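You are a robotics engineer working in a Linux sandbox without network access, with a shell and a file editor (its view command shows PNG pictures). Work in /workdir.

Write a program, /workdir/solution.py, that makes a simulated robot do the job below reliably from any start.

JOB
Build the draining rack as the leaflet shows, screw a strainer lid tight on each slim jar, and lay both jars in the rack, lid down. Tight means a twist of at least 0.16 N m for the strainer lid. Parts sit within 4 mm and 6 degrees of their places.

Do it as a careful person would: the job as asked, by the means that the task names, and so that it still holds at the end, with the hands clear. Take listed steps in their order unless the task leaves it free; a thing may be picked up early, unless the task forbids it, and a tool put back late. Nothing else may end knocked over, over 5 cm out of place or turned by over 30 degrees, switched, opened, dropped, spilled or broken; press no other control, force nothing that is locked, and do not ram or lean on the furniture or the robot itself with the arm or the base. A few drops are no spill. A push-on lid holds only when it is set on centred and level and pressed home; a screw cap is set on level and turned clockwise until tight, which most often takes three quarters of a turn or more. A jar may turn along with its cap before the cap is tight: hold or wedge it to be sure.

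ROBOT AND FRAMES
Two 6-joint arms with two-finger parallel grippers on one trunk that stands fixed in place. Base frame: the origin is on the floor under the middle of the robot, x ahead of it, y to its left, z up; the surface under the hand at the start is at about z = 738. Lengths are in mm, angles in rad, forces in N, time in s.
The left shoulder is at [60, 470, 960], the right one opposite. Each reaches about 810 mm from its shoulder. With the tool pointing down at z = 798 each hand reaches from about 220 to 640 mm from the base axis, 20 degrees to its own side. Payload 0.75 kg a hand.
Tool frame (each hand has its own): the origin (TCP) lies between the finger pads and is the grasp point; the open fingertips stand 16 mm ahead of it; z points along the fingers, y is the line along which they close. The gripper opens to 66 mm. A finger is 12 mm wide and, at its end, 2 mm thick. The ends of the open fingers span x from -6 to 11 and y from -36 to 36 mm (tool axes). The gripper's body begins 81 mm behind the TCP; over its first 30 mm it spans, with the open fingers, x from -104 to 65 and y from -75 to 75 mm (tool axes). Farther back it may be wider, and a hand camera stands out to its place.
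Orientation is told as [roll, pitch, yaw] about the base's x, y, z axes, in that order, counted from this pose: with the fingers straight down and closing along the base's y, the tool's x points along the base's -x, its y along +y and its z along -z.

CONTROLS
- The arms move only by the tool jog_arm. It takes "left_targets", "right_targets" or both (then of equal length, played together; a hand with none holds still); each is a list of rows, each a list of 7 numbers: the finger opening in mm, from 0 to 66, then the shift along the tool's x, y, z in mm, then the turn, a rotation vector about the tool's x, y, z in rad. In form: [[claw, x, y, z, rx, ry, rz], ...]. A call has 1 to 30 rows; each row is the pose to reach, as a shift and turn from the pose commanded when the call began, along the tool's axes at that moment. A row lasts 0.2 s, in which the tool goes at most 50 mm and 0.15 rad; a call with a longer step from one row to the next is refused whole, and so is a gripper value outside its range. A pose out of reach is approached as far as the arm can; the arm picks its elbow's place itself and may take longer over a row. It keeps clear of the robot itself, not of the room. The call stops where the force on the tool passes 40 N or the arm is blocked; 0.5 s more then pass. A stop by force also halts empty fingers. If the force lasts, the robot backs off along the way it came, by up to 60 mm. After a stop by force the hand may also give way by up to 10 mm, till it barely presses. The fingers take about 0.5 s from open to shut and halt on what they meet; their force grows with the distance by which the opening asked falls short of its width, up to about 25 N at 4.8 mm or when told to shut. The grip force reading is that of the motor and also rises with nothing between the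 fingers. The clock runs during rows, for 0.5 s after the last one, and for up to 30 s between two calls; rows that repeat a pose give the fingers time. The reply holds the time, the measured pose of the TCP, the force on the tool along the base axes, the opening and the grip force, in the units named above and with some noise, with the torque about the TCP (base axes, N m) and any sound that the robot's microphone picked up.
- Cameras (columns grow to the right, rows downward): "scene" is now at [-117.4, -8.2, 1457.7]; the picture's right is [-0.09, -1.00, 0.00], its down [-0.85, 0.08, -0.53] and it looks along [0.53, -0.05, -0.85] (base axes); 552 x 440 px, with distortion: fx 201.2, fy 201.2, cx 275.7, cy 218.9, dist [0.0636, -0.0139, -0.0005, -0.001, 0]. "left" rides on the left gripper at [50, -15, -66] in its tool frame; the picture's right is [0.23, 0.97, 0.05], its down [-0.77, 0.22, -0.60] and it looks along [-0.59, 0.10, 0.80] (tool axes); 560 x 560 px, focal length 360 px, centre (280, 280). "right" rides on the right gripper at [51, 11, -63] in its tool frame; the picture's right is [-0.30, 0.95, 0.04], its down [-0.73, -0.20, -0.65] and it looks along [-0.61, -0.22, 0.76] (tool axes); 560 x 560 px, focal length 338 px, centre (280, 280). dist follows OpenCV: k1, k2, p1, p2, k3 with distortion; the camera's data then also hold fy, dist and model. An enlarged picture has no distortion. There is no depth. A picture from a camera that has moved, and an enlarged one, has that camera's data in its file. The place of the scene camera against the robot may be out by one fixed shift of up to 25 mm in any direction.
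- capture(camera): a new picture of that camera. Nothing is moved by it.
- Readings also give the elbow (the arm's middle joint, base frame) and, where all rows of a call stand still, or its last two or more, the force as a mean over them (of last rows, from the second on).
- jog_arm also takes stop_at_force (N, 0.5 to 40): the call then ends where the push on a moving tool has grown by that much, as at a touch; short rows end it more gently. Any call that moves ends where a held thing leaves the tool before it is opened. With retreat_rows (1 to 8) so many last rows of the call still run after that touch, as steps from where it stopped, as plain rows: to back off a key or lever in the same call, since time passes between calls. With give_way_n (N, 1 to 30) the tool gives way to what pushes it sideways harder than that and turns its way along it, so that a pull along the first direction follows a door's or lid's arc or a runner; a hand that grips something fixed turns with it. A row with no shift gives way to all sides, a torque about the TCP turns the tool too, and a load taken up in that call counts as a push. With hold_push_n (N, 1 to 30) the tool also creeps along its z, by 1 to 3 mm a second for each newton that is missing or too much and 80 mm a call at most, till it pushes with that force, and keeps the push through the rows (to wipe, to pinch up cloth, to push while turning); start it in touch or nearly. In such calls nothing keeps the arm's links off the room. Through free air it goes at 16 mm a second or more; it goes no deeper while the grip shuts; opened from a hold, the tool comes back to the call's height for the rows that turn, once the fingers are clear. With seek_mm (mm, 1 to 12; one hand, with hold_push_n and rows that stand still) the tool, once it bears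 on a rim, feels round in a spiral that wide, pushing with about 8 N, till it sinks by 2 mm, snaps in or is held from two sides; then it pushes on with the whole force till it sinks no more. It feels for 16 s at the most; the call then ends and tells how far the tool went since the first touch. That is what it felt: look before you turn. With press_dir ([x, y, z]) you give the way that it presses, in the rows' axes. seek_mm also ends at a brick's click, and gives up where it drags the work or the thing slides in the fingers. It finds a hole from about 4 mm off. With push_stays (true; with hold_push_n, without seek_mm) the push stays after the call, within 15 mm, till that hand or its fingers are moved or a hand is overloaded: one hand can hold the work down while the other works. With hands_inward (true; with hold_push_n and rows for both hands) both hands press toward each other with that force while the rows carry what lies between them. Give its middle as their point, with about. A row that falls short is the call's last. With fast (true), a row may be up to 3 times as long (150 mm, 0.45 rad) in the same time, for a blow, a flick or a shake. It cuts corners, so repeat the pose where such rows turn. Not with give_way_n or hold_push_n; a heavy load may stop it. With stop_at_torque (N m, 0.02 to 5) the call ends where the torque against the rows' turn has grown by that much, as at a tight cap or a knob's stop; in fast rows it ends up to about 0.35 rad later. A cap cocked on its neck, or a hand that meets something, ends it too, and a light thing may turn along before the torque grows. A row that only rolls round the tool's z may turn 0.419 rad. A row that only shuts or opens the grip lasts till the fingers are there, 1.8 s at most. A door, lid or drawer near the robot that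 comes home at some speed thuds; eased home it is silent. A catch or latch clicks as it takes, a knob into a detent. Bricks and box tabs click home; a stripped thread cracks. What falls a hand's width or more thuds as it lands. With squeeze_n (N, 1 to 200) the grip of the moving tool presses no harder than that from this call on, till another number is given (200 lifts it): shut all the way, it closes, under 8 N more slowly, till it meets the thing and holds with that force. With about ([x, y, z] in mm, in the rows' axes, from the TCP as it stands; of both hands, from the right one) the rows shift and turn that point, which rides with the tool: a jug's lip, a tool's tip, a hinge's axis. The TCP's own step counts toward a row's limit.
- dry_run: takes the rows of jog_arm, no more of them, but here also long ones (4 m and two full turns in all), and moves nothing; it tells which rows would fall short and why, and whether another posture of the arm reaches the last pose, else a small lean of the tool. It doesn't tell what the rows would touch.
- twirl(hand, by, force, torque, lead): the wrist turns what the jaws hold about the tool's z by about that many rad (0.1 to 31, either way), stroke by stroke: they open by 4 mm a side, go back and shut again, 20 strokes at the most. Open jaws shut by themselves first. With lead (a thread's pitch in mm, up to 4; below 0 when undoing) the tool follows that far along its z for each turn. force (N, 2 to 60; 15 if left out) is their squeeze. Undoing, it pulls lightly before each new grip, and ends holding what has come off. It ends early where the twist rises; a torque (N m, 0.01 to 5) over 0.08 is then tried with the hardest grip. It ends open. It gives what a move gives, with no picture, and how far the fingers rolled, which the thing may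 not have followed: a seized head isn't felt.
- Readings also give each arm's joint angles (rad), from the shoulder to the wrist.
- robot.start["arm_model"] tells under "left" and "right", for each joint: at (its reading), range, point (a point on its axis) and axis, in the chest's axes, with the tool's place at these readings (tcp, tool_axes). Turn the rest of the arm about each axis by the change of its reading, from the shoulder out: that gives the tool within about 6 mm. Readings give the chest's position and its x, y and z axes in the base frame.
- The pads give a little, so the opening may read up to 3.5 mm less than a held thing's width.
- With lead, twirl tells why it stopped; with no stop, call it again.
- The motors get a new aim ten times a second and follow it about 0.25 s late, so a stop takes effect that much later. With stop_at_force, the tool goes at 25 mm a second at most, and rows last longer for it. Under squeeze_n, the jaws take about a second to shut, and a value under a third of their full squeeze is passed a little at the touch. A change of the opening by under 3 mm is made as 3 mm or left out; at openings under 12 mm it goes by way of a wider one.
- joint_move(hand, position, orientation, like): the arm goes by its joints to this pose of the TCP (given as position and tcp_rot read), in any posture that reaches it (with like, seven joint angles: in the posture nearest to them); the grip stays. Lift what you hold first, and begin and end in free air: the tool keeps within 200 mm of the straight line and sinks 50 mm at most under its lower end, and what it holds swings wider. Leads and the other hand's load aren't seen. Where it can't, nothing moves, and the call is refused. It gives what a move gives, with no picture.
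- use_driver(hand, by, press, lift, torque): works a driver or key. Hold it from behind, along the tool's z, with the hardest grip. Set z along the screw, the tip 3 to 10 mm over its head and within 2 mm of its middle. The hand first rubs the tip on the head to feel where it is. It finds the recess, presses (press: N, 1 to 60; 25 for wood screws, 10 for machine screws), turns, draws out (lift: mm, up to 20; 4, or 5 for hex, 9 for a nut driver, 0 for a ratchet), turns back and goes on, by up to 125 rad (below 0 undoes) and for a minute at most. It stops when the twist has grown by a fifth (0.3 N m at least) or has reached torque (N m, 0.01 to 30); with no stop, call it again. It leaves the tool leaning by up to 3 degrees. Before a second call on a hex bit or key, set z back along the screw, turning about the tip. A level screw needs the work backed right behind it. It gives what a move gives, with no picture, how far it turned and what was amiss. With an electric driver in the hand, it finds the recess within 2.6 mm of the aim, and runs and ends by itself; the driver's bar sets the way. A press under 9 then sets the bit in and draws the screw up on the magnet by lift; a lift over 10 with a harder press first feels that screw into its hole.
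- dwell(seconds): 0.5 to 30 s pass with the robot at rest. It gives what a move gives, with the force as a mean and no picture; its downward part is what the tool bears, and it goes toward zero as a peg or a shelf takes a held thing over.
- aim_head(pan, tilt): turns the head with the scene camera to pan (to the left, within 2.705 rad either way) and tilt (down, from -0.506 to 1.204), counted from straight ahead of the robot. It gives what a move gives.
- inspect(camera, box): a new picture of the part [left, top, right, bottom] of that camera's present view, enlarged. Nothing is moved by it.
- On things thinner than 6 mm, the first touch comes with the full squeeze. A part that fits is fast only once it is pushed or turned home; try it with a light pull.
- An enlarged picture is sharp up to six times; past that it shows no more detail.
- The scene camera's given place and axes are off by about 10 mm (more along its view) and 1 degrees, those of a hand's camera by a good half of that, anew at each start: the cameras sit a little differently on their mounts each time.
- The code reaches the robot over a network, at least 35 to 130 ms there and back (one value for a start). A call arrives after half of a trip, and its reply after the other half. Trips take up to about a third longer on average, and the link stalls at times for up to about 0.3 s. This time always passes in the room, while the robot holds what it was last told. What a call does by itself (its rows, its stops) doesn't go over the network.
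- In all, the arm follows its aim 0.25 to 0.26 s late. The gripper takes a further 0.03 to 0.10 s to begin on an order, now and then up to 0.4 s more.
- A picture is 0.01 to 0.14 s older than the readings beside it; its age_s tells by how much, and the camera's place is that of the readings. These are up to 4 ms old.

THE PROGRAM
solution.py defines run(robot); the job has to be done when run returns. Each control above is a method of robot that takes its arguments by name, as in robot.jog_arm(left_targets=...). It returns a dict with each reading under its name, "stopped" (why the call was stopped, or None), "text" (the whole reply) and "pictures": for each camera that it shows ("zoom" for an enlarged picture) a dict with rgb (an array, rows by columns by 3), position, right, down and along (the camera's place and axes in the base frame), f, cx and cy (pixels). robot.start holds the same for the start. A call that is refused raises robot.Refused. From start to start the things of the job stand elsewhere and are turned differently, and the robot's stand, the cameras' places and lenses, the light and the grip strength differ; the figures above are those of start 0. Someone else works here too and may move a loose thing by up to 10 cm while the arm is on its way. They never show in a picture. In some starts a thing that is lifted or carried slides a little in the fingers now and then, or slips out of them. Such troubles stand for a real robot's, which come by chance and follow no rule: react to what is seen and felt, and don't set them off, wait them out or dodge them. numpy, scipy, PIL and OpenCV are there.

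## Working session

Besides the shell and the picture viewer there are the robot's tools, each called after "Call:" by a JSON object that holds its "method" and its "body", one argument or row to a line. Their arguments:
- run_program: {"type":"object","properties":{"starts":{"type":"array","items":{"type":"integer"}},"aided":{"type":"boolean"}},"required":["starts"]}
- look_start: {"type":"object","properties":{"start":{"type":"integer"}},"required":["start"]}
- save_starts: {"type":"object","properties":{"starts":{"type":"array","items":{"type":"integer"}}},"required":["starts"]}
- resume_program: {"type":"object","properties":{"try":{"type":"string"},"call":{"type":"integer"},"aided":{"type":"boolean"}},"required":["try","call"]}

Start 0 reads:
t: 0.0
left_position: [349.4, 44.3, 1035.0]
left_tcp_rot: [0.014, 0.011, -0.005]
left_force: [0.1, 0.6, 0.8]
left_torque: [-0.01, -0.01, 0.02]
left_gripper_width: 66.0
left_grip_force: 0.1
left_joint angles: [0.974, 0.639, 0.0, 0.7, 0.002, 1.822, 0.967]
left_elbow: [187.1, 283.0, 1165.1]
right_position: [341.2, -240.2, 1064.4]
right_tcp_rot: [-0.009, 0.014, 0.002]
right_force: [0.3, -0.1, 0.5]
right_torque: [0.01, 0.03, 0.0]
right_gripper_width: 66.0
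right_grip_force: 0.1
right_joint angles: [0.684, 0.023, 0.0, 1.529, 0.002, 1.606, 0.681]
right_elbow: [111.9, -428.1, 1259.1]
chest position: [0.0, 0.0, 960.0]
chest axes: [[1.0, 0.0002, 0.0], [-0.0002, 1.0, 0.0], [0.0, 0.0, 1.0]]
head pan, tilt: [-0.091, 1.014]
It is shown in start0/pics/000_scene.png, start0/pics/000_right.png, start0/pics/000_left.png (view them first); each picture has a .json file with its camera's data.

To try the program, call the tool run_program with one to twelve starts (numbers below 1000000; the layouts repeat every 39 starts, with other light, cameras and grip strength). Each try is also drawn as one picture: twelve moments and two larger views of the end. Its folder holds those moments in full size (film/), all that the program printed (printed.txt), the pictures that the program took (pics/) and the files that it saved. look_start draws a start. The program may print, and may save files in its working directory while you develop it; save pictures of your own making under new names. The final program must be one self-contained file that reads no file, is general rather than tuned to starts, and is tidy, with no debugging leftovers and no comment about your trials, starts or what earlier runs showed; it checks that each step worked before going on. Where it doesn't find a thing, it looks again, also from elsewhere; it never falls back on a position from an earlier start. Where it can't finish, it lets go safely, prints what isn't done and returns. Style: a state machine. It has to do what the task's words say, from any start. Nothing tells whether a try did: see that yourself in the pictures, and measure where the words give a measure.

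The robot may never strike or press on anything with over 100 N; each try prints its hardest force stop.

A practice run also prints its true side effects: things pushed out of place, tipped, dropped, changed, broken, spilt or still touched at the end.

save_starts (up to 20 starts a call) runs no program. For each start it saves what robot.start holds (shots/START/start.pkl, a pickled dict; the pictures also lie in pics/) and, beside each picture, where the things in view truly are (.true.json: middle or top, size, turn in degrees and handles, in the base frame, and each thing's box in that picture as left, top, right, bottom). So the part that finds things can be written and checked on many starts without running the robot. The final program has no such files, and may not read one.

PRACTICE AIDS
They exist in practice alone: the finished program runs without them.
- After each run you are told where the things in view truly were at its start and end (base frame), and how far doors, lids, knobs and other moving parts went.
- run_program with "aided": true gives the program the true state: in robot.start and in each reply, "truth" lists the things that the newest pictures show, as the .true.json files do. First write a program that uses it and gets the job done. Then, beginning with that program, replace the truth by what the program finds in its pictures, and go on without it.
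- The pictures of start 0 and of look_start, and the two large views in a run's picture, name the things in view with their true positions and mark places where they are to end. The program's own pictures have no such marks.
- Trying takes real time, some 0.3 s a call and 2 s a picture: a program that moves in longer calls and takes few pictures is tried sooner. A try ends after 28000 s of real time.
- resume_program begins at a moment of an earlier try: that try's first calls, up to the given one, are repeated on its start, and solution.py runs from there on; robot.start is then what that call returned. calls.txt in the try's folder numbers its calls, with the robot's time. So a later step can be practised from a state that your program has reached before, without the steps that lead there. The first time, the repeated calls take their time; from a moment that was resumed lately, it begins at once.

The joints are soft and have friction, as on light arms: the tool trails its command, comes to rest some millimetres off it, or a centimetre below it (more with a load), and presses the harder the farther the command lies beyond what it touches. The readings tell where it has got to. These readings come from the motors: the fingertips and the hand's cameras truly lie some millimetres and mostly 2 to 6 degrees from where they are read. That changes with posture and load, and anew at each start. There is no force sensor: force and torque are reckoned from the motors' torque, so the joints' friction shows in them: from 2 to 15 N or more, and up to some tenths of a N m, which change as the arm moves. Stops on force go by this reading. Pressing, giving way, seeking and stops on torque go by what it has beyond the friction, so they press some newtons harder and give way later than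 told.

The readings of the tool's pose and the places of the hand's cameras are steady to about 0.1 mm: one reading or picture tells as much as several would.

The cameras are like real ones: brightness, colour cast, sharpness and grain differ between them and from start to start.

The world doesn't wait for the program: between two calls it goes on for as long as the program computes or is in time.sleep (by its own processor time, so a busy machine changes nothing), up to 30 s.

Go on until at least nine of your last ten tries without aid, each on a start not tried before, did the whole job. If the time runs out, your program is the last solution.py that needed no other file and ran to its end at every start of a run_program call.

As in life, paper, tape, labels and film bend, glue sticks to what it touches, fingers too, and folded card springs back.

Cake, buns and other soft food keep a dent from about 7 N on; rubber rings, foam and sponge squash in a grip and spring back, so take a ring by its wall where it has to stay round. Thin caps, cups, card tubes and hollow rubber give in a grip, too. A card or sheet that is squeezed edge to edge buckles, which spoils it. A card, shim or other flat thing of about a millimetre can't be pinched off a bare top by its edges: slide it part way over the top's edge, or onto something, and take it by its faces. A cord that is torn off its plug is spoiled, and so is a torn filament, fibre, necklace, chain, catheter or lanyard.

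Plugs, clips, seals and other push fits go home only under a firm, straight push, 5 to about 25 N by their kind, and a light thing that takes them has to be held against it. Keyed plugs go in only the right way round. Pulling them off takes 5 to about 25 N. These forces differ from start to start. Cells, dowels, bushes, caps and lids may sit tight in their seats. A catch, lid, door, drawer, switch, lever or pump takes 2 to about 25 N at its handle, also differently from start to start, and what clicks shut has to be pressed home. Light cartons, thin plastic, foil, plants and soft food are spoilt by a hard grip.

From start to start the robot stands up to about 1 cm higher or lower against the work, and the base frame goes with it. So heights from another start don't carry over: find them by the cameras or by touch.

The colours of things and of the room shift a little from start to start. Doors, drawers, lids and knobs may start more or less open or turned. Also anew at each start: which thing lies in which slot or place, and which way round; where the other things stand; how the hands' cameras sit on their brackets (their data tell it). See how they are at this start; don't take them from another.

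```bash
cd /workdir; ls -laR . | head -50; for f in start0/pics/*.json; do echo $f; cat $f; echo; done; nproc; free -g; python3 -c "import cv2, numpy, scipy; print(cv2.__version__, numpy.__version__, scipy.__version__)"; python3 --version
```

```text
.:
total 16
drwxr-xr-x  4 agent agent 4096 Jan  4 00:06 .
drwxr-xr-x 22 root  root  4096 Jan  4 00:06 ..
drwxr-xr-x  2 agent agent 4096 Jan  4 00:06 pics
drwxr-xr-x  3 agent agent 4096 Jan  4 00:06 start0

./pics:
total 8
drwxr-xr-x 2 agent agent 4096 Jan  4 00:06 .
drwxr-xr-x 4 agent agent 4096 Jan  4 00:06 ..

./start0:
total 12
drwxr-xr-x 3 agent agent 4096 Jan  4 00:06 .
drwxr-xr-x 4 agent agent 4096 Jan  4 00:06 ..
drwxr-xr-x 2 agent agent 4096 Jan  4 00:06 pics

./start0/pics:
total 1212
drwxr-xr-x 2 agent agent   4096 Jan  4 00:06 .
drwxr-xr-x 3 agent agent   4096 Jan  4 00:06 ..
-rw-r--r-- 1 agent agent    196 Jan  1  1970 000_left.json
-rw-r--r-- 1 agent agent 439871 Jan  1  1970 000_left.png
-rw-r--r-- 1 agent agent    199 Jan  1  1970 000_right.json
-rw-r--r-- 1 agent agent 461127 Jan  1  1970 000_right.png
-rw-r--r-- 1 agent agent    276 Jan  1  1970 000_scene.json
-rw-r--r-- 1 agent agent 313644 Jan  1  1970 000_scene.png
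start0/pics/000_left.json
{"position": [299.6, 28.6, 1100.9], "right": [-0.2297, 0.9726, -0.0366], "down": [0.7765, 0.2058, 0.5955], "along": [0.5867, 0.1084, -0.8025], "f": 360.0, "cx": 280.0, "cy": 280.0, "age_s": 0.019}
start0/pics/000_right.json
{"position": [291.5, -228.8, 1127.1], "right": [0.2965, 0.9535, -0.0525], "down": [0.7428, -0.1957, 0.6403], "along": [0.6003, -0.2289, -0.7663], "f": 338.0, "cx": 280.0, "cy": 280.0, "age_s": 0.046}
start0/pics/000_scene.json
{"position": [-117.4, -8.2, 1457.7], "right": [-0.0905, -0.9959, 0.0], "down": [-0.8457, 0.0768, -0.5281], "along": [0.5259, -0.0478, -0.8492], "f": 201.2, "cx": 275.7, "cy": 218.9, "fy": 201.2, "dist": [0.0636, -0.0139, -0.0005, -0.001, 0], "model": "radial", "age_s": 0.048}
2
               total        used        free      shared  buff/cache   available
Mem:               3           0           3           0           0           3
Swap:              0           0           0
4.12.0 2.3.5 1.16.1
Python 3.13.15
```

View /workdir/start0/pics/000_scene.png

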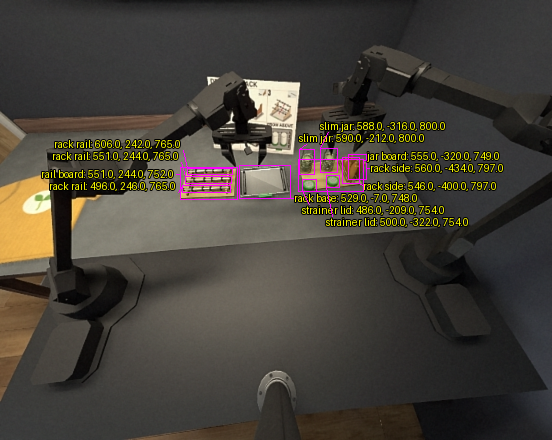

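View /workdir/start0/pics/000_right.png

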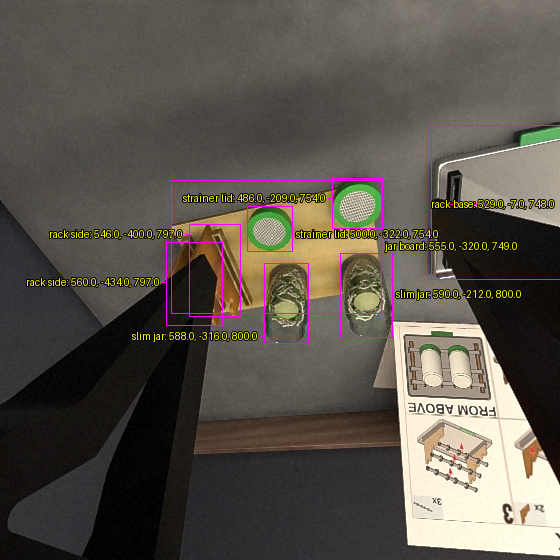

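View /workdir/start0/pics/000_left.png

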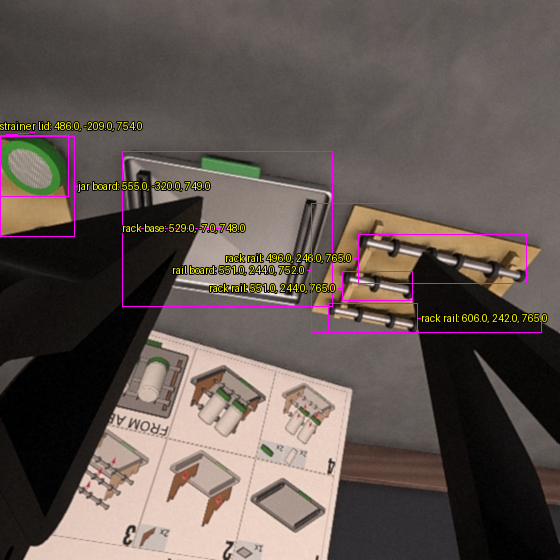

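Call:
{"method": "save_starts", "body": {
  "starts": [0,1,2,3,4,5,6,7,8,9,10,11]
}}

```text
shots/0: start.pkl, pics/000_scene.true.json, pics/000_right.true.json, pics/000_left.true.json
shots/1: start.pkl, pics/000_scene.true.json, pics/000_right.true.json, pics/000_left.true.json
shots/2: start.pkl, pics/000_scene.true.json, pics/000_right.true.json, pics/000_left.true.json
shots/3: start.pkl, pics/000_scene.true.json, pics/000_right.true.json, pics/000_left.true.json
shots/4: start.pkl, pics/000_scene.true.json, pics/000_right.true.json, pics/000_left.true.json
shots/5: start.pkl, pics/000_scene.true.json, pics/000_right.true.json, pics/000_left.true.json
shots/6: start.pkl, pics/000_scene.true.json, pics/000_right.true.json, pics/000_left.true.json
shots/7: start.pkl, pics/000_scene.true.json, pics/000_right.true.json, pics/000_left.true.json
shots/8: start.pkl, pics/000_scene.true.json, pics/000_right.true.json, pics/000_left.true.json
shots/9: start.pkl, pics/000_scene.true.json, pics/000_right.true.json, pics/000_left.true.json
shots/10: start.pkl, pics/000_scene.true.json, pics/000_right.true.json, pics/000_left.true.json
shots/11: start.pkl, pics/000_scene.true.json, pics/000_right.true.json, pics/000_left.true.json
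```

Call:
{"method": "look_start", "body": {
  "start": 1
}}

```text
t: 0.0
left_position: [287.3, -3.9, 992.1]
left_tcp_rot: [0.017, 0.007, -0.005]
left_force: [-0.4, 0.0, -0.2]
left_torque: [-0.04, -0.01, -0.01]
left_gripper_width: 65.9
left_grip_force: 0.1
left_joint angles: [1.124, 0.66, 0.0, 0.806, 0.0, 1.695, 1.117]
left_elbow: [160.0, 262.1, 1159.9]
right_position: [400.4, -336.1, 1005.5]
right_tcp_rot: [-0.005, 0.014, 0.002]
right_force: [0.0, 0.4, -0.1]
right_torque: [0.02, 0.02, 0.01]
right_gripper_width: 65.9
right_grip_force: 0.0
right_joint angles: [0.375, 0.047, 0.0, 1.698, 0.0, 1.414, 0.372]
right_elbow: [128.0, -443.1, 1257.0]
chest position: [-0.1, 0.0, 960.1]
chest axes: [[1.0, 0.0, 0.0], [0.0, 1.0, 0.0], [0.0, 0.0, 1.0]]
head pan, tilt: [-0.101, 0.689]
pictures: runs/002_start1/pics/000_scene.png, runs/002_start1/pics/000_right.png, runs/002_start1/pics/000_left.png
```

```bash
cd /workdir; cat shots/0/pics/000_scene.true.json; echo; python3 -c "
import pickle
d=pickle.load(open('shots/0/start.pkl','rb'))
for k,v in d.items():
    if k=='pictures':
        for c,p in v.items(): print(c,{a:(b if a!='rgb' else b.shape) for a,b in p.items()})
    else: print(k,':',v)
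"; ls shots/0/pics
```

```text
{"time_s": 0.0, "things": [{"name": "rack base", "centre": [529.0, -7.0, 748.0], "size": [220.0, 182.0, 20.0], "yaw": -89.0, "tilt": 0, "foot_top_z": [738.0, 758.0], "box": [239, 165, 290, 198]}, {"name": "rack rail", "centre": [496.0, 246.0, 765.0], "size": [22.0, 22.0, 203.0], "yaw": -2.0, "tilt": 90, "foot_top_z": [752.0, 777.0], "box": [182, 185, 230, 192]}, {"name": "rack rail", "centre": [551.0, 244.0, 765.0], "size": [22.0, 22.0, 203.0], "yaw": -2.0, "tilt": 90, "foot_top_z": [752.0, 777.0], "box": [185, 176, 231, 183]}, {"name": "rack rail", "centre": [606.0, 242.0, 765.0], "size": [22.0, 22.0, 203.0], "yaw": -2.0, "tilt": 90, "foot_top_z": [752.0, 777.0], "box": [187, 168, 232, 174]}, {"name": "rack side", "centre": [546.0, -400.0, 797.0], "size": [5.0, 128.0, 103.0], "yaw": 92.0, "tilt": 0, "foot_top_z": [746.0, 848.0], "box": [342, 157, 359, 183]}, {"name": "slim jar", "centre": [590.0, -212.0, 800.0], "size": [56.0, 56.0, 108.0], "yaw": -135.0, "tilt": 0, "foot_top_z": [746.0, 854.0], "box": [299, 149, 314, 174]}, {"name": "rack side", "centre": [560.0, -434.0, 797.0], "size": [5.0, 128.0, 103.0], "yaw": 92.0, "tilt": 0, "foot_top_z": [746.0, 848.0], "box": [348, 154, 366, 179]}, {"name": "slim jar", "centre": [588.0, -316.0, 800.0], "size": [56.0, 56.0, 108.0], "yaw": -58.0, "tilt": 0, "foot_top_z": [746.0, 854.0], "box": [320, 148, 337, 172]}, {"name": "strainer lid", "centre": [486.0, -209.0, 754.0], "size": [58.0, 58.0, 16.0], "yaw": -109.0, "tilt": 0, "foot_top_z": [746.0, 762.0], "box": [302, 179, 316, 191]}, {"name": "strainer lid", "centre": [500.0, -322.0, 754.0], "size": [58.0, 58.0, 16.0], "yaw": -127.0, "tilt": 0, "foot_top_z": [746.0, 762.0], "box": [326, 175, 339, 187]}, {"name": "jar board", "centre": [555.0, -320.0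, 749.0], "size": [265.0, 170.0, 22.0], "yaw": -88.0, "tilt": 0, "foot_top_z": [738.0, 760.0], "box": [298, 159, 363, 191]}, {"name": "rail board", "centre": [551.0, 244.0, 752.0], "size": [235.0, 170.0, 28.0], "yaw": -92.0, "tilt": 0, "foot_top_z": [738.0, 766.0], "box": [180, 167, 237, 199]}]}
stopped : None
text : t: 0.0
left_position: [349.4, 44.3, 1035.0]
left_tcp_rot: [0.014, 0.011, -0.005]
left_force: [0.1, 0.6, 0.8]
left_torque: [-0.01, -0.01, 0.02]
left_gripper_width: 66.0
left_grip_force: 0.1
left_joint angles: [0.974, 0.639, 0.0, 0.7, 0.002, 1.822, 0.967]
left_elbow: [187.1, 283.0, 1165.1]
right_position: [341.2, -240.2, 1064.4]
right_tcp_rot: [-0.009, 0.014, 0.002]
right_force: [0.3, -0.1, 0.5]
right_torque: [0.01, 0.03, 0.0]
right_gripper_width: 66.0
right_grip_force: 0.1
right_joint angles: [0.684, 0.023, 0.0, 1.529, 0.002, 1.606, 0.681]
right_elbow: [111.9, -428.1, 1259.1]
chest position: [0.0, 0.0, 960.0]
chest axes: [[1.0, 0.0002, 0.0], [-0.0002, 1.0, 0.0], [0.0, 0.0, 1.0]]
head pan, tilt: [-0.091, 1.014]
t : 0.0
left_position : [349.4, 44.3, 1035.0]
left_tcp_rot : [0.014, 0.011, -0.005]
left_force : [0.1, 0.6, 0.8]
left_torque : [-0.01, -0.01, 0.02]
left_gripper_width : 66.0
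left_grip_force : 0.1
left_joint angles : [0.974, 0.639, 0.0, 0.7, 0.002, 1.822, 0.967]
left_elbow : [187.1, 283.0, 1165.1]
right_position : [341.2, -240.2, 1064.4]
right_tcp_rot : [-0.009, 0.014, 0.002]
right_force : [0.3, -0.1, 0.5]
right_torque : [0.01, 0.03, 0.0]
right_gripper_width : 66.0
right_grip_force : 0.1
right_joint angles : [0.684, 0.023, 0.0, 1.529, 0.002, 1.606, 0.681]
right_elbow : [111.9, -428.1, 1259.1]
chest position : [0.0, 0.0, 960.0]
chest axes : [[1.0, 0.0002, 0.0], [-0.0002, 1.0, 0.0], [0.0, 0.0, 1.0]]
head pan, tilt : [-0.091, 1.014]
scene {'position': array([-117.4,   -8.2, 1457.7]), 'right': array([-0.0905, -0.9959,  0.    ]), 'down': array([-0.8457,  0.0768, -0.5281]), 'along': array([ 0.5259, -0.0478, -0.8492]), 'f': 201.2, 'cx': 275.7, 'cy': 218.9, 'fy': 201.2, 'dist': array([ 0.0636, -0.0139, -0.0005, -0.001 ,  0.    ]), 'model': 'radial', 'age_s': 0.048, 'rgb': (440, 552, 3)}
right {'position': array([ 291.5, -228.8, 1127.1]), 'right': array([ 0.2965,  0.9535, -0.0525]), 'down': array([ 0.7428, -0.1957,  0.6403]), 'along': array([ 0.6003, -0.2289, -0.7663]), 'f': 338.0, 'cx': 280.0, 'cy': 280.0, 'age_s': 0.046, 'rgb': (560, 560, 3)}
left {'position': array([ 299.6,   28.6, 1100.9]), 'right': array([-0.2297,  0.9726, -0.0366]), 'down': array([0.7765, 0.2058, 0.5955]), 'along': array([ 0.5867,  0.1084, -0.8025]), 'f': 360.0, 'cx': 280.0, 'cy': 280.0, 'age_s': 0.019, 'rgb': (560, 560, 3)}
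arm_model : {'left': {'at': [0.97389, 0.63827, 0.00017, 0.69953, 0.00105, 1.82143, 0.96779], 'range': [[-3.05433, 3.05433], [-1.81514, 1.22173], [0.0, 0.0], [0.03491, 3.10669], [-3.05433, 3.05433], [-1.8326, 2.19911], [-3.05433, 3.05433]], 'point': [[60.0, 470.0, -48.0], [60.0, 470.0, 0.0], [60.0, 470.0, 0.0], [187.4, 282.6, 205.5], [296.8, 121.7, 251.7], [351.5, 41.2, 274.8], [350.3, 42.7, 170.0]], 'axis': [[0.0, 0.0, -1.0], [0.827, 0.5622, 0.0], [0.0, 0.0, 0.0], [0.827, 0.5622, 0.0], [-0.547, 0.8047, -0.231], [0.8272, 0.5619, -0.0011], [0.0107, -0.0139, 0.9998]], 'slides': [False, False, False, False, False, False, False], 'tcp': [349.4, 44.0, 75.0], 'tool_axes': [[-0.9999, 0.0055, 0.01], [0.0056, 0.9999, 0.0138], [-0.01, 0.0139, -0.9999]]}, 'right': {'at': [0.68399, 0.02321, 0.0, 1.52943, 0.0014, 1.6057, 0.68138], 'range': [[-3.05433, 3.05433], [-1.81514, 1.22173], [0.0, 0.0], [0.03491, 3.10669], [-3.05433, 3.05433], [-1.8326, 2.19911], [-3.05433, 3.05433]], 'point': [[60.0, -470.0, -48.1], [60.0, -470.0, 0.0], [60.0, -470.0, 0.0], [111.5, -428.0, 298.5], [266.5, -301.6, 302.2], [344.0, -238.4, 304.0], [342.5, -239.4, 199.3]], 'axis': [[0.0, 0.0, 1.0], [-0.6319, 0.775, 0.0], [0.0, 0.0, 0.0], [-0.6319, 0.775, 0.0], [0.7749, 0.6318, 0.0182], [-0.632, 0.775, 0.0014], [-0.0139, -0.0095, -0.9999]], 'slides': [False, False, False, False, False, False, False], 'tcp': [341.3, -240.3, 104.3], 'tool_axes': [[-0.9999, -0.0019, 0.0131], [-0.002, 1.0, -0.0095], [-0.0131, -0.0095, -0.9999]]}}
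000_left.json
000_left.png
000_left.true.json
000_right.json
000_right.png
000_right.true.json
000_scene.json
000_scene.png
000_scene.true.json
```

View /workdir/runs/002_start1/pics/000_scene.png

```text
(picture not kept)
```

View /workdir/runs/002_start1/pics/000_right.png

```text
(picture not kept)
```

View /workdir/runs/002_start1/pics/000_left.png

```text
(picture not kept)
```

```bash
cd /workdir; cat > tab.py <<'E'
import json,sys,pickle,glob,os
for s in sorted(int(x) for x in os.listdir('shots')):
    T={}
    for c in ['scene','left','right']:
        for t in json.load(open(f'shots/{s}/pics/000_{c}.true.json'))['things']:
            T[(t['name'],tuple(t['centre']))]=t
    d=pickle.load(open(f'shots/{s}/start.pkl','rb'))
    print('start',s, d['left_position'],d['right_position'],d['head pan, tilt'], [ (c,p['f']) for c,p in d['pictures'].items()], d['pictures']['scene']['position'])
    for k in sorted(T):
        t=T[k]; print('   ',t['name'],t['centre'],t['size'],t['yaw'],t['tilt'],t['foot_top_z'], {a:b for a,b in t.items() if a not in ('name','centre','size','yaw','tilt','foot_top_z','box')})
E
python3 tab.py
```

```text
start 0 [349.4, 44.3, 1035.0] [341.2, -240.2, 1064.4] [-0.091, 1.014] [('scene', 201.2), ('right', 338.0), ('left', 360.0)] [-117.4   -8.2 1457.7]
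    jar board [555.0, -320.0, 749.0] [265.0, 170.0, 22.0] -88.0 0 [738.0, 760.0] {}
    rack base [529.0, -7.0, 748.0] [220.0, 182.0, 20.0] -89.0 0 [738.0, 758.0] {}
    rack rail [496.0, 246.0, 765.0] [22.0, 22.0, 203.0] -2.0 90 [752.0, 777.0] {}
    rack rail [551.0, 244.0, 765.0] [22.0, 22.0, 203.0] -2.0 90 [752.0, 777.0] {}
    rack rail [606.0, 242.0, 765.0] [22.0, 22.0, 203.0] -2.0 90 [752.0, 777.0] {}
    rack side [546.0, -400.0, 797.0] [5.0, 128.0, 103.0] 92.0 0 [746.0, 848.0] {}
    rack side [560.0, -434.0, 797.0] [5.0, 128.0, 103.0] 92.0 0 [746.0, 848.0] {}
    rail board [551.0, 244.0, 752.0] [235.0, 170.0, 28.0] -92.0 0 [738.0, 766.0] {}
    slim jar [588.0, -316.0, 800.0] [56.0, 56.0, 108.0] -58.0 0 [746.0, 854.0] {}
    slim jar [590.0, -212.0, 800.0] [56.0, 56.0, 108.0] -135.0 0 [746.0, 854.0] {}
    strainer lid [486.0, -209.0, 754.0] [58.0, 58.0, 16.0] -109.0 0 [746.0, 762.0] {}
    strainer lid [500.0, -322.0, 754.0] [58.0, 58.0, 16.0] -127.0 0 [746.0, 762.0] {}
start 1 [287.3, -3.9, 992.1] [400.4, -336.1, 1005.5] [-0.101, 0.689] [('scene', 241.9), ('right', 349.7), ('left', 337.2)] [ -91.4  -11.8 1491.5]
    jar board [498.0, -363.0, 752.0] [265.0, 170.0, 22.0] -95.0 0 [741.0, 763.0] {}
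    rack base [510.0, -45.0, 751.0] [220.0, 182.0, 20.0] 173.0 0 [741.0, 761.0] {}
    rack rail [461.0, 211.0, 768.0] [22.0, 22.0, 203.0] -9.0 90 [755.0, 780.0] {}
    rack rail [516.0, 203.0, 768.0] [22.0, 22.0, 203.0] -23.0 90 [755.0, 780.0] {}
    rack rail [570.0, 195.0, 768.0] [22.0, 22.0, 203.0] -9.0 90 [755.0, 780.0] {}
    rack side [489.0, -477.0, 800.0] [5.0, 128.0, 103.0] 85.0 0 [749.0, 852.0] {}
    rack side [492.0, -432.0, 800.0] [5.0, 128.0, 103.0] 85.0 0 [749.0, 852.0] {}
    rail board [515.0, 203.0, 755.0] [235.0, 170.0, 28.0] -99.0 0 [741.0, 769.0] {}
    slim jar [536.0, -263.0, 803.0] [56.0, 56.0, 108.0] -91.0 0 [749.0, 857.0] {}
    slim jar [543.0, -384.0, 803.0] [56.0, 56.0, 108.0] 131.0 0 [749.0, 857.0] {}
    strainer lid [437.0, -377.0, 757.0] [58.0, 58.0, 16.0] -95.0 0 [749.0, 765.0] {}
    strainer lid [450.0, -276.0, 757.0] [58.0, 58.0, 16.0] 179.0 0 [749.0, 765.0] {}
start 2 [349.8, 39.6, 1014.5] [323.1, -264.3, 1059.4] [0.031, 0.801] [('scene', 281.7), ('right', 351.0), ('left', 331.4)] [ -98.6    3.4 1479. ]
    jar board [521.0, -303.0, 744.0] [265.0, 170.0, 22.0] -91.0 0 [733.0, 755.0] {}
    rack base [437.0, -12.0, 743.0] [220.0, 182.0, 20.0] 85.0 0 [733.0, 753.0] {}
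    rack rail [453.0, 250.0, 760.0] [22.0, 22.0, 203.0] -1.0 90 [747.0, 772.0] {}
    rack rail [508.0, 249.0, 760.0] [22.0, 22.0, 203.0] -1.0 90 [747.0, 772.0] {}
    rack rail [563.0, 248.0, 760.0] [22.0, 22.0, 203.0] 179.0 90 [747.0, 772.0] {}
    rack side [523.0, -402.0, 792.0] [5.0, 128.0, 103.0] -86.0 0 [741.0, 843.0] {}
    rack side [526.0, -356.0, 792.0] [5.0, 128.0, 103.0] 95.0 0 [741.0, 843.0] {}
    rail board [507.0, 249.0, 747.0] [235.0, 170.0, 28.0] -91.0 0 [733.0, 761.0] {}
    slim jar [554.0, -288.0, 795.0] [56.0, 56.0, 108.0] -18.0 0 [741.0, 849.0] {}
    slim jar [572.0, -197.0, 795.0] [56.0, 56.0, 108.0] -105.0 0 [741.0, 849.0] {}
    strainer lid [473.0, -232.0, 749.0] [58.0, 58.0, 16.0] 76.0 0 [741.0, 757.0] {}
    strainer lid [478.0, -314.0, 749.0] [58.0, 58.0, 16.0] -3.0 0 [741.0, 757.0] {}
start 3 [283.5, 51.7, 1072.1] [443.1, -371.6, 1035.2] [-0.113, 0.628] [('scene', 216.6), ('right', 350.0), ('left', 404.4)] [ -87.8  -13.5 1498.8]
    jar board [497.0, -340.0, 752.0] [265.0, 170.0, 22.0] -83.0 0 [741.0, 763.0] {}
    rack base [534.0, -78.0, 751.0] [220.0, 182.0, 20.0] 0.0 0 [741.0, 761.0] {}
    rack rail [484.0, 236.0, 768.0] [22.0, 22.0, 203.0] -4.0 90 [756.0, 781.0] {}
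    rack rail [539.0, 232.0, 768.0] [22.0, 22.0, 203.0] -4.0 90 [756.0, 781.0] {}
    rack rail [594.0, 229.0, 768.0] [22.0, 22.0, 203.0] -4.0 90 [756.0, 781.0] {}
    rack side [507.0, -441.0, 801.0] [5.0, 128.0, 103.0] 93.0 0 [749.0, 852.0] {}
    rack side [525.0, -392.0, 801.0] [5.0, 128.0, 103.0] 98.0 0 [749.0, 852.0] {}
    slim jar [525.0, -228.0, 803.0] [56.0, 56.0, 108.0] 97.0 0 [749.0, 857.0] {}
    slim jar [547.0, -304.0, 803.0] [56.0, 56.0, 108.0] -164.0 0 [749.0, 857.0] {}
    strainer lid [430.0, -250.0, 757.0] [58.0, 58.0, 16.0] 166.0 0 [749.0, 765.0] {}
    strainer lid [456.0, -331.0, 757.0] [58.0, 58.0, 16.0] -92.0 0 [749.0, 765.0] {}
start 4 [287.0, 26.5, 1048.3] [342.2, -293.8, 1033.5] [-0.093, 0.906] [('scene', 279.7), ('right', 342.3), ('left', 353.1)] [-107.5   -9.2 1468. ]
    jar board [506.0, -300.0, 761.0] [265.0, 170.0, 22.0] -97.0 0 [750.0, 772.0] {}
    rack base [450.0, -3.0, 760.0] [220.0, 182.0, 20.0] -77.0 0 [750.0, 770.0] {}
    rack rail [392.0, 263.0, 777.0] [22.0, 22.0, 203.0] 9.0 90 [764.0, 789.0] {}
    rack rail [446.0, 271.0, 777.0] [22.0, 22.0, 203.0] 9.0 90 [764.0, 789.0] {}
    rack rail [500.0, 280.0, 777.0] [22.0, 22.0, 203.0] 9.0 90 [764.0, 789.0] {}
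    rack side [485.0, -400.0, 809.0] [5.0, 128.0, 103.0] 82.0 0 [758.0, 861.0] {}
    rack side [503.0, -384.0, 809.0] [5.0, 128.0, 103.0] 83.0 0 [758.0, 861.0] {}
    rail board [445.0, 271.0, 764.0] [235.0, 170.0, 28.0] -81.0 0 [750.0, 778.0] {}
    slim jar [528.0, -321.0, 812.0] [56.0, 56.0, 108.0] -70.0 0 [758.0, 866.0] {}
    slim jar [549.0, -211.0, 812.0] [56.0, 56.0, 108.0] 126.0 0 [758.0, 866.0] {}
    strainer lid [466.0, -289.0, 766.0] [58.0, 58.0, 16.0] -106.0 0 [758.0, 774.0] {}
    strainer lid [478.0, -197.0, 766.0] [58.0, 58.0, 16.0] 53.0 0 [758.0, 774.0] {}
start 5 [349.8, 38.0, 996.4] [443.6, -302.9, 978.4] [0.091, 0.712] [('scene', 214.6), ('right', 354.6), ('left', 342.5)] [ -92.7   10.5 1488.9]
    jar board [543.0, -303.0, 752.0] [265.0, 170.0, 22.0] -77.0 0 [741.0, 763.0] {}
    rack base [558.0, -7.0, 751.0] [220.0, 182.0, 20.0] -102.0 0 [741.0, 761.0] {}
    rack rail [452.0, 274.0, 768.0] [22.0, 22.0, 203.0] -16.0 90 [756.0, 781.0] {}
    rack rail [505.0, 259.0, 768.0] [22.0, 22.0, 203.0] -3.0 90 [756.0, 781.0] {}
    rack rail [558.0, 244.0, 768.0] [22.0, 22.0, 203.0] -16.0 90 [756.0, 781.0] {}
    rack side [565.0, -386.0, 801.0] [5.0, 128.0, 103.0] 108.0 0 [749.0, 852.0] {}
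    rack side [569.0, -415.0, 801.0] [5.0, 128.0, 103.0] 103.0 0 [749.0, 852.0] {}
    rail board [504.0, 259.0, 755.0] [235.0, 170.0, 28.0] -106.0 0 [741.0, 769.0] {}
    slim jar [550.0, -212.0, 803.0] [56.0, 56.0, 108.0] -149.0 0 [749.0, 857.0] {}
    slim jar [596.0, -285.0, 803.0] [56.0, 56.0, 108.0] -124.0 0 [749.0, 857.0] {}
    strainer lid [464.0, -224.0, 757.0] [58.0, 58.0, 16.0] 46.0 0 [749.0, 765.0] {}
    strainer lid [490.0, -302.0, 757.0] [58.0, 58.0, 16.0] 91.0 0 [749.0, 765.0] {}
start 6 [335.5, 108.2, 1050.0] [362.3, -265.2, 1034.6] [-0.08, 0.983] [('scene', 236.6), ('right', 368.6), ('left', 406.1)] [-114.3   -7.5 1460.6]
    jar board [572.0, -274.0, 753.0] [265.0, 170.0, 22.0] -79.0 0 [742.0, 764.0] {}
    rack base [548.0, -11.0, 752.0] [220.0, 182.0, 20.0] 9.0 0 [742.0, 762.0] {}
    rack rail [472.0, 274.0, 764.0] [22.0, 22.0, 203.0] 157.0 93 [746.0, 782.0] {}
    rack rail [550.0, 273.0, 769.0] [22.0, 22.0, 203.0] 0.0 90 [756.0, 781.0] {}
    rack rail [612.0, 286.0, 764.0] [22.0, 22.0, 203.0] 178.0 93 [746.0, 783.0] {}
    rack side [586.0, -342.0, 801.0] [5.0, 128.0, 103.0] 101.0 0 [750.0, 853.0] {}
    rack side [606.0, -365.0, 801.0] [5.0, 128.0, 103.0] 111.0 0 [750.0, 853.0] {}
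    rail board [550.0, 273.0, 756.0] [235.0, 170.0, 28.0] -90.0 0 [742.0, 770.0] {}
    slim jar [592.0, -259.0, 804.0] [56.0, 56.0, 108.0] -173.0 0 [750.0, 858.0] {}
    slim jar [612.0, -182.0, 804.0] [56.0, 56.0, 108.0] -18.0 0 [750.0, 858.0] {}
    strainer lid [507.0, -179.0, 758.0] [58.0, 58.0, 16.0] 16.0 0 [750.0, 766.0] {}
    strainer lid [515.0, -276.0, 758.0] [58.0, 58.0, 16.0] 102.0 0 [750.0, 766.0] {}
start 7 [287.5, 1.7, 1043.0] [403.2, -337.8, 1061.3] [-0.232, 0.812] [('scene', 224.4), ('right', 341.1), ('left', 397.1)] [-102.2  -24.7 1477.8]
    jar board [551.0, -319.0, 745.0] [265.0, 170.0, 22.0] -90.0 0 [734.0, 756.0] {}
    rack base [424.0, -46.0, 744.0] [220.0, 182.0, 20.0] 180.0 0 [734.0, 754.0] {}
    rack rail [510.0, 239.0, 761.0] [22.0, 22.0, 203.0] 2.0 90 [749.0, 774.0] {}
    rack rail [565.0, 240.0, 761.0] [22.0, 22.0, 203.0] 2.0 90 [749.0, 774.0] {}
    rack rail [620.0, 242.0, 761.0] [22.0, 22.0, 203.0] 2.0 90 [749.0, 774.0] {}
    rack side [551.0, -434.0, 794.0] [5.0, 128.0, 103.0] 90.0 0 [742.0, 845.0] {}
    rack side [551.0, -389.0, 794.0] [5.0, 128.0, 103.0] 90.0 0 [742.0, 845.0] {}
    slim jar [589.0, -305.0, 796.0] [56.0, 56.0, 108.0] -4.0 0 [742.0, 850.0] {}
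    slim jar [604.0, -214.0, 796.0] [56.0, 56.0, 108.0] -103.0 0 [742.0, 850.0] {}
    strainer lid [505.0, -247.0, 750.0] [58.0, 58.0, 16.0] -131.0 0 [742.0, 758.0] {}
    strainer lid [513.0, -332.0, 750.0] [58.0, 58.0, 16.0] 21.0 0 [742.0, 758.0] {}
start 8 [285.4, 42.4, 1070.8] [375.9, -256.2, 1004.7] [-0.031, 0.709] [('scene', 264.6), ('right', 350.4), ('left', 354.8)] [ -92.    -3.6 1489.3]
    jar board [570.0, -306.0, 743.0] [265.0, 170.0, 22.0] -89.0 0 [732.0, 754.0] {}
    rack base [517.0, -23.0, 742.0] [220.0, 182.0, 20.0] -99.0 0 [732.0, 752.0] {}
    rack rail [517.0, 237.0, 759.0] [22.0, 22.0, 203.0] -1.0 90 [747.0, 772.0] {}
    rack rail [572.0, 236.0, 759.0] [22.0, 22.0, 203.0] -1.0 90 [747.0, 772.0] {}
    rack rail [627.0, 236.0, 759.0] [22.0, 22.0, 203.0] -1.0 90 [747.0, 772.0] {}
    rack side [571.0, -421.0, 792.0] [5.0, 128.0, 103.0] 91.0 0 [740.0, 843.0] {}
    rack side [577.0, -389.0, 792.0] [5.0, 128.0, 103.0] 94.0 0 [740.0, 843.0] {}
    slim jar [606.0, -200.0, 794.0] [56.0, 56.0, 108.0] -138.0 0 [740.0, 848.0] {}
    slim jar [629.0, -307.0, 794.0] [56.0, 56.0, 108.0] 150.0 0 [740.0, 848.0] {}
    strainer lid [506.0, -221.0, 748.0] [58.0, 58.0, 16.0] 78.0 0 [740.0, 756.0] {}
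    strainer lid [518.0, -331.0, 748.0] [58.0, 58.0, 16.0] 152.0 0 [740.0, 756.0] {}
start 9 [285.4, 40.8, 1061.7] [394.3, -239.3, 1034.4] [-0.176, 0.703] [('scene', 224.5), ('right', 368.9), ('left', 322.3)] [ -93.3  -20.2 1489.9]
    jar board [504.0, -299.0, 747.0] [265.0, 170.0, 22.0] -99.0 0 [736.0, 758.0] {}
    rack base [545.0, -9.0, 746.0] [220.0, 182.0, 20.0] -9.0 0 [736.0, 756.0] {}
    rack rail [470.0, 290.0, 763.0] [22.0, 22.0, 203.0] -18.0 90 [750.0, 775.0] {}
    rack rail [522.0, 273.0, 763.0] [22.0, 22.0, 203.0] -18.0 90 [750.0, 775.0] {}
    rack rail [574.0, 256.0, 763.0] [22.0, 22.0, 203.0] -18.0 90 [750.0, 775.0] {}
    rack side [493.0, -368.0, 795.0] [5.0, 128.0, 103.0] 81.0 0 [744.0, 847.0] {}
    rack side [510.0, -399.0, 795.0] [5.0, 128.0, 103.0] 72.0 0 [744.0, 847.0] {}
    slim jar [530.0, -309.0, 798.0] [56.0, 56.0, 108.0] 133.0 0 [744.0, 852.0] {}
    slim jar [554.0, -223.0, 798.0] [56.0, 56.0, 108.0] 28.0 0 [744.0, 852.0] {}
    strainer lid [453.0, -269.0, 752.0] [58.0, 58.0, 16.0] 24.0 0 [744.0, 760.0] {}
    strainer lid [463.0, -189.0, 752.0] [58.0, 58.0, 16.0] 101.0 0 [744.0, 760.0] {}
start 10 [343.6, 75.6, 1040.3] [463.2, -339.5, 981.2] [-0.073, 0.801] [('scene', 246.9), ('right', 375.6), ('left', 371.1)] [ -98.7   -8.  1479. ]
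    jar board [548.0, -273.0, 755.0] [265.0, 170.0, 22.0] -91.0 0 [744.0, 766.0] {}
    rack base [538.0, 40.0, 754.0] [220.0, 182.0, 20.0] -85.0 0 [744.0, 764.0] {}
    rack rail [462.0, 296.0, 771.0] [22.0, 22.0, 203.0] -177.0 90 [759.0, 784.0] {}
    rack rail [517.0, 299.0, 771.0] [22.0, 22.0, 203.0] -165.0 90 [759.0, 784.0] {}
    rack rail [572.0, 302.0, 771.0] [22.0, 22.0, 203.0] 3.0 90 [759.0, 784.0] {}
    rack side [525.0, -377.0, 804.0] [5.0, 128.0, 103.0] 91.0 0 [752.0, 855.0] {}
    rack side [547.0, -343.0, 804.0] [5.0, 128.0, 103.0] 89.0 0 [752.0, 855.0] {}
    rail board [517.0, 299.0, 758.0] [235.0, 170.0, 28.0] -87.0 0 [744.0, 772.0] {}
    slim jar [580.0, -297.0, 806.0] [56.0, 56.0, 108.0] 27.0 0 [752.0, 860.0] {}
    slim jar [592.0, -192.0, 806.0] [56.0, 56.0, 108.0] 176.0 0 [752.0, 860.0] {}
    strainer lid [500.0, -292.0, 760.0] [58.0, 58.0, 16.0] -175.0 0 [752.0, 768.0] {}
    strainer lid [506.0, -196.0, 760.0] [58.0, 58.0, 16.0] 23.0 0 [752.0, 768.0] {}
start 11 [345.8, 67.0, 1029.3] [381.5, -234.6, 1017.0] [0.087, 0.728] [('scene', 230.5), ('right', 396.5), ('left', 348.0)] [ -93.7    9.8 1487.2]
    jar board [563.0, -214.0, 756.0] [265.0, 170.0, 22.0] -72.0 0 [745.0, 767.0] {}
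    rack base [450.0, 41.0, 755.0] [220.0, 182.0, 20.0] -176.0 0 [745.0, 765.0] {}
    rack rail [478.0, 320.0, 772.0] [22.0, 22.0, 203.0] 2.0 90 [760.0, 785.0] {}
    rack rail [533.0, 322.0, 772.0] [22.0, 22.0, 203.0] 2.0 90 [760.0, 785.0] {}
    rack rail [587.0, 324.0, 772.0] [22.0, 22.0, 203.0] 2.0 90 [760.0, 785.0] {}
    rack side [591.0, -292.0, 805.0] [5.0, 128.0, 103.0] 111.0 0 [753.0, 856.0] {}
    rack side [599.0, -323.0, 805.0] [5.0, 128.0, 103.0] 108.0 0 [753.0, 856.0] {}
    rail board [532.0, 322.0, 759.0] [235.0, 170.0, 28.0] -88.0 0 [745.0, 773.0] {}
    slim jar [573.0, -92.0, 807.0] [56.0, 56.0, 108.0] 177.0 0 [753.0, 861.0] {}
    slim jar [601.0, -210.0, 807.0] [56.0, 56.0, 108.0] 25.0 0 [753.0, 861.0] {}
    strainer lid [508.0, -129.0, 761.0] [58.0, 58.0, 16.0] -107.0 0 [753.0, 769.0] {}
    strainer lid [530.0, -221.0, 761.0] [58.0, 58.0, 16.0] -89.0 0 [753.0, 769.0] {}
```

```bash
mkdir -p /workdir/dev && cd /workdir && cat > dev/base.py <<'E'
import numpy as np, cv2, pickle, time, os, json
from scipy.spatial.transform import Rotation as Rot
R0 = np.diag([-1.0, 1.0, -1.0])
def rpy2R(r): return Rot.from_euler('xyz', r).as_matrix() @ R0
def R2rpy(R): return Rot.from_matrix(R @ R0.T).as_euler('xyz')
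def project(pic, P):
    P=np.atleast_2d(P)-np.array(pic['position'])
    x=P@np.array(pic['right']); y=P@np.array(pic['down']); z=P@np.array(pic['along'])
    x=x/z;y=y/z
    if pic.get('dist') is not None:
        k1,k2,p1,p2,k3=pic['dist']; r2=x*x+y*y; g=1+k1*r2+k2*r2*r2+k3*r2**3
        x,y=x*g+2*p1*x*y+p2*(r2+2*x*x), y*g+p1*(r2+2*y*y)+2*p2*x*y
    return np.c_[pic['cx']+pic['f']*x, pic['cy']+pic.get('fy',pic['f'])*y]
LOG=[]
def keep(tag, r):
    LOG.append((tag, r)); return r
def dump():
    pickle.dump(LOG, open('log.pkl','wb'))
E
cat > dev/e1.py <<'E'
def run(robot):
    print(os.getcwd(), os.listdir('.'))
    print([a for a in dir(robot) if not a.startswith('_')])
    s=robot.start
    print(s.get('truth'))
    t=time.time()
    r=robot.joint_move(hand='left', position=[300,330,1050], orientation=[0,0,0]); print(r['text'], time.time()-t, r.keys())
    r=robot.joint_move(hand='right', position=[300,-400,1050], orientation=[0,0,0]); print(r['text'])
    r=keep('head',robot.aim_head(pan=0.0,tilt=0.75)); print(r['text'], r['pictures'].keys(), time.time()-t)
    r=keep('scene',robot.capture(camera='scene')); print(r['text'], r['pictures'].keys(), time.time()-t)
    pic=r['pictures']['scene']
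    for name,c,h in [('leaf',[790,40,830],60),('base',[529,-7,748],40),('rails',[551,244,752],40),('jars',[555,-320,770],45),('all',[530,-30,750],110)]:
        u,v=project(pic,c)[0]
        r=keep(name,robot.inspect(camera='scene',box=[int(u-h),int(v-h),int(u+h),int(v+h)])); print(r['text'], time.time()-t)
        z=r['pictures']['zoom']; print({a:(b if a!='rgb' else b.shape) for a,b in z.items()})
    r=robot.joint_move(hand='left', position=[560,30,960], orientation=[0,-0.45,0]); print(r['text'])
    r=keep('leafhand',robot.capture(camera='left')); print(time.time()-t)
    r=robot.jog_arm(left_targets=[[66,0,0,-10,0,0,0]]); print(r['text'], r['pictures'].keys(), time.time()-t)
    dump()
E
cat dev/base.py dev/e1.py > solution.py
```

```text
(no output)
```

Call:
{"method": "run_program", "body": {
  "starts": [0],
  "aided": true
}}

```text
start 0: the program crashed; ended at 5 s after 10 calls; force stops 0; side effects: none; picture: runs/003_start0/film.png
truly, at the start (base frame, mm): rack base middle [529.0, -7.0, 748.0], turned -89.0 degrees; rack rail middle [496.0, 246.0, 765.0], turned -2.0 degrees; rack rail middle [551.0, 244.0, 765.0], turned -2.0 degrees; rack rail middle [606.0, 242.0, 765.0], turned -2.0 degrees; rack side middle [546.0, -400.0, 797.0], turned 92.0 degrees; slim jar middle [590.0, -212.0, 800.0], turned -135.0 degrees; rack side middle [560.0, -434.0, 797.0], turned 92.0 degrees; slim jar middle [588.0, -316.0, 800.0], turned -58.0 degrees; strainer lid middle [486.0, -209.0, 754.0], turned -109.0 degrees; strainer lid middle [500.0, -322.0, 754.0], turned -127.0 degrees; jar board middle [555.0, -320.0, 749.0], turned -88.0 degrees; rail board middle [551.0, 244.0, 752.0], turned -92.0 degrees
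truly, at the end (base frame, mm): rack base middle [529.0, -7.0, 748.0], turned -89.0 degrees; rack rail middle [496.0, 246.0, 765.0], turned -2.0 degrees; rack rail middle [551.0, 244.0, 765.0], turned -2.0 degrees; rack rail middle [606.0, 242.0, 765.0], turned -2.0 degrees; rack side middle [546.0, -400.0, 797.0], turned 92.0 degrees; slim jar middle [590.0, -212.0, 800.0], turned -135.0 degrees; rack side middle [560.0, -434.0, 797.0], turned 92.0 degrees; slim jar middle [588.0, -316.0, 800.0], turned -58.0 degrees; strainer lid middle [486.0, -209.0, 754.0], turned -109.0 degrees; strainer lid middle [500.0, -322.0, 754.0], turned -127.0 degrees; rail board middle [551.0, 244.0, 752.0], turned -92.0 degrees; jar board middle [555.0, -320.0, 749.0], turned -88.0 degrees
pan, tilt: [0.0, 0.75] dict_keys([]) 2.8474197387695312
taken dict_keys(['scene']) 3.4075608253479004
3.72 times; it has an f, cx and cy of its own 3.8086066246032715
{'position': array([-9.4900e+01, -1.0000e-01,  1.4845e+03]), 'right': array([-8.e-04, -1.e+00,  0.e+00]), 'down': array([-6.825e-01,  5.000e-04, -7.309e-01]), 'along': array([ 7.309e-01, -6.000e-04, -6.825e-01]), 'f': 748.9, 'cx': 303.8, 'cy': 308.7, 'age_s': 0.042, 'rgb': (443, 552, 3)}
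5.56 times; it has an f, cx and cy of its own 4.190734148025513
{'position': array([-9.4900e+01, -1.0000e-01,  1.4845e+03]), 'right': array([-8.e-04, -1.e+00,  0.e+00]), 'down': array([-6.824e-01,  5.000e-04, -7.309e-01]), 'along': array([ 7.309e-01, -6.000e-04, -6.824e-01]), 'f': 1118.4, 'cx': 268.4, 'cy': 93.9, 'age_s': 0.045, 'rgb': (443, 552, 3)}
5.56 times; it has an f, cx and cy of its own 4.532769441604614
{'position': array([-9.4900e+01, -1.0000e-01,  1.4845e+03]), 'right': array([-8.e-04, -1.e+00,  0.e+00]), 'down': array([-6.824e-01,  5.000e-04, -7.309e-01]), 'along': array([ 7.309e-01, -6.000e-04, -6.824e-01]), 'f': 1118.4, 'cx': 559.4, 'cy': 115.9, 'age_s': 0.038, 'rgb': (443, 552, 3)}
4.95 times; it has an f, cx and cy of its own 4.904634714126587
{'position': array([-9.4900e+01, -1.0000e-01,  1.4845e+03]), 'right': array([-8.e-04, -1.e+00,  0.e+00]), 'down': array([-6.824e-01,  5.000e-04, -7.309e-01]), 'along': array([ 7.309e-01, -6.000e-04, -6.824e-01]), 'f': 995.1, 'cx': -47.3, 'cy': 142.5, 'age_s': 0.031, 'rgb': (443, 552, 3)}
2.05 times; it has an f, cx and cy of its own 5.300370216369629
{'position': array([-9.4900e+01, -1.0000e-01,  1.4845e+03]), 'right': array([-8.e-04, -1.e+00,  0.e+00]), 'down': array([-6.824e-01,  5.000e-04, -7.309e-01]), 'along': array([ 7.309e-01, -6.000e-04, -6.824e-01]), 'f': 412.6, 'cx': 265.2, 'cy': 176.0, 'age_s': 0.024, 'rgb': (443, 552, 3)}
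Traceback (most recent call last):
  File "solution.py", line 34, in run
    r=robot.joint_move(hand='left', position=[560,30,960], orientation=[0,-0.45,0]); print(r['text'])
Refused: it found no way there; nothing moved
```

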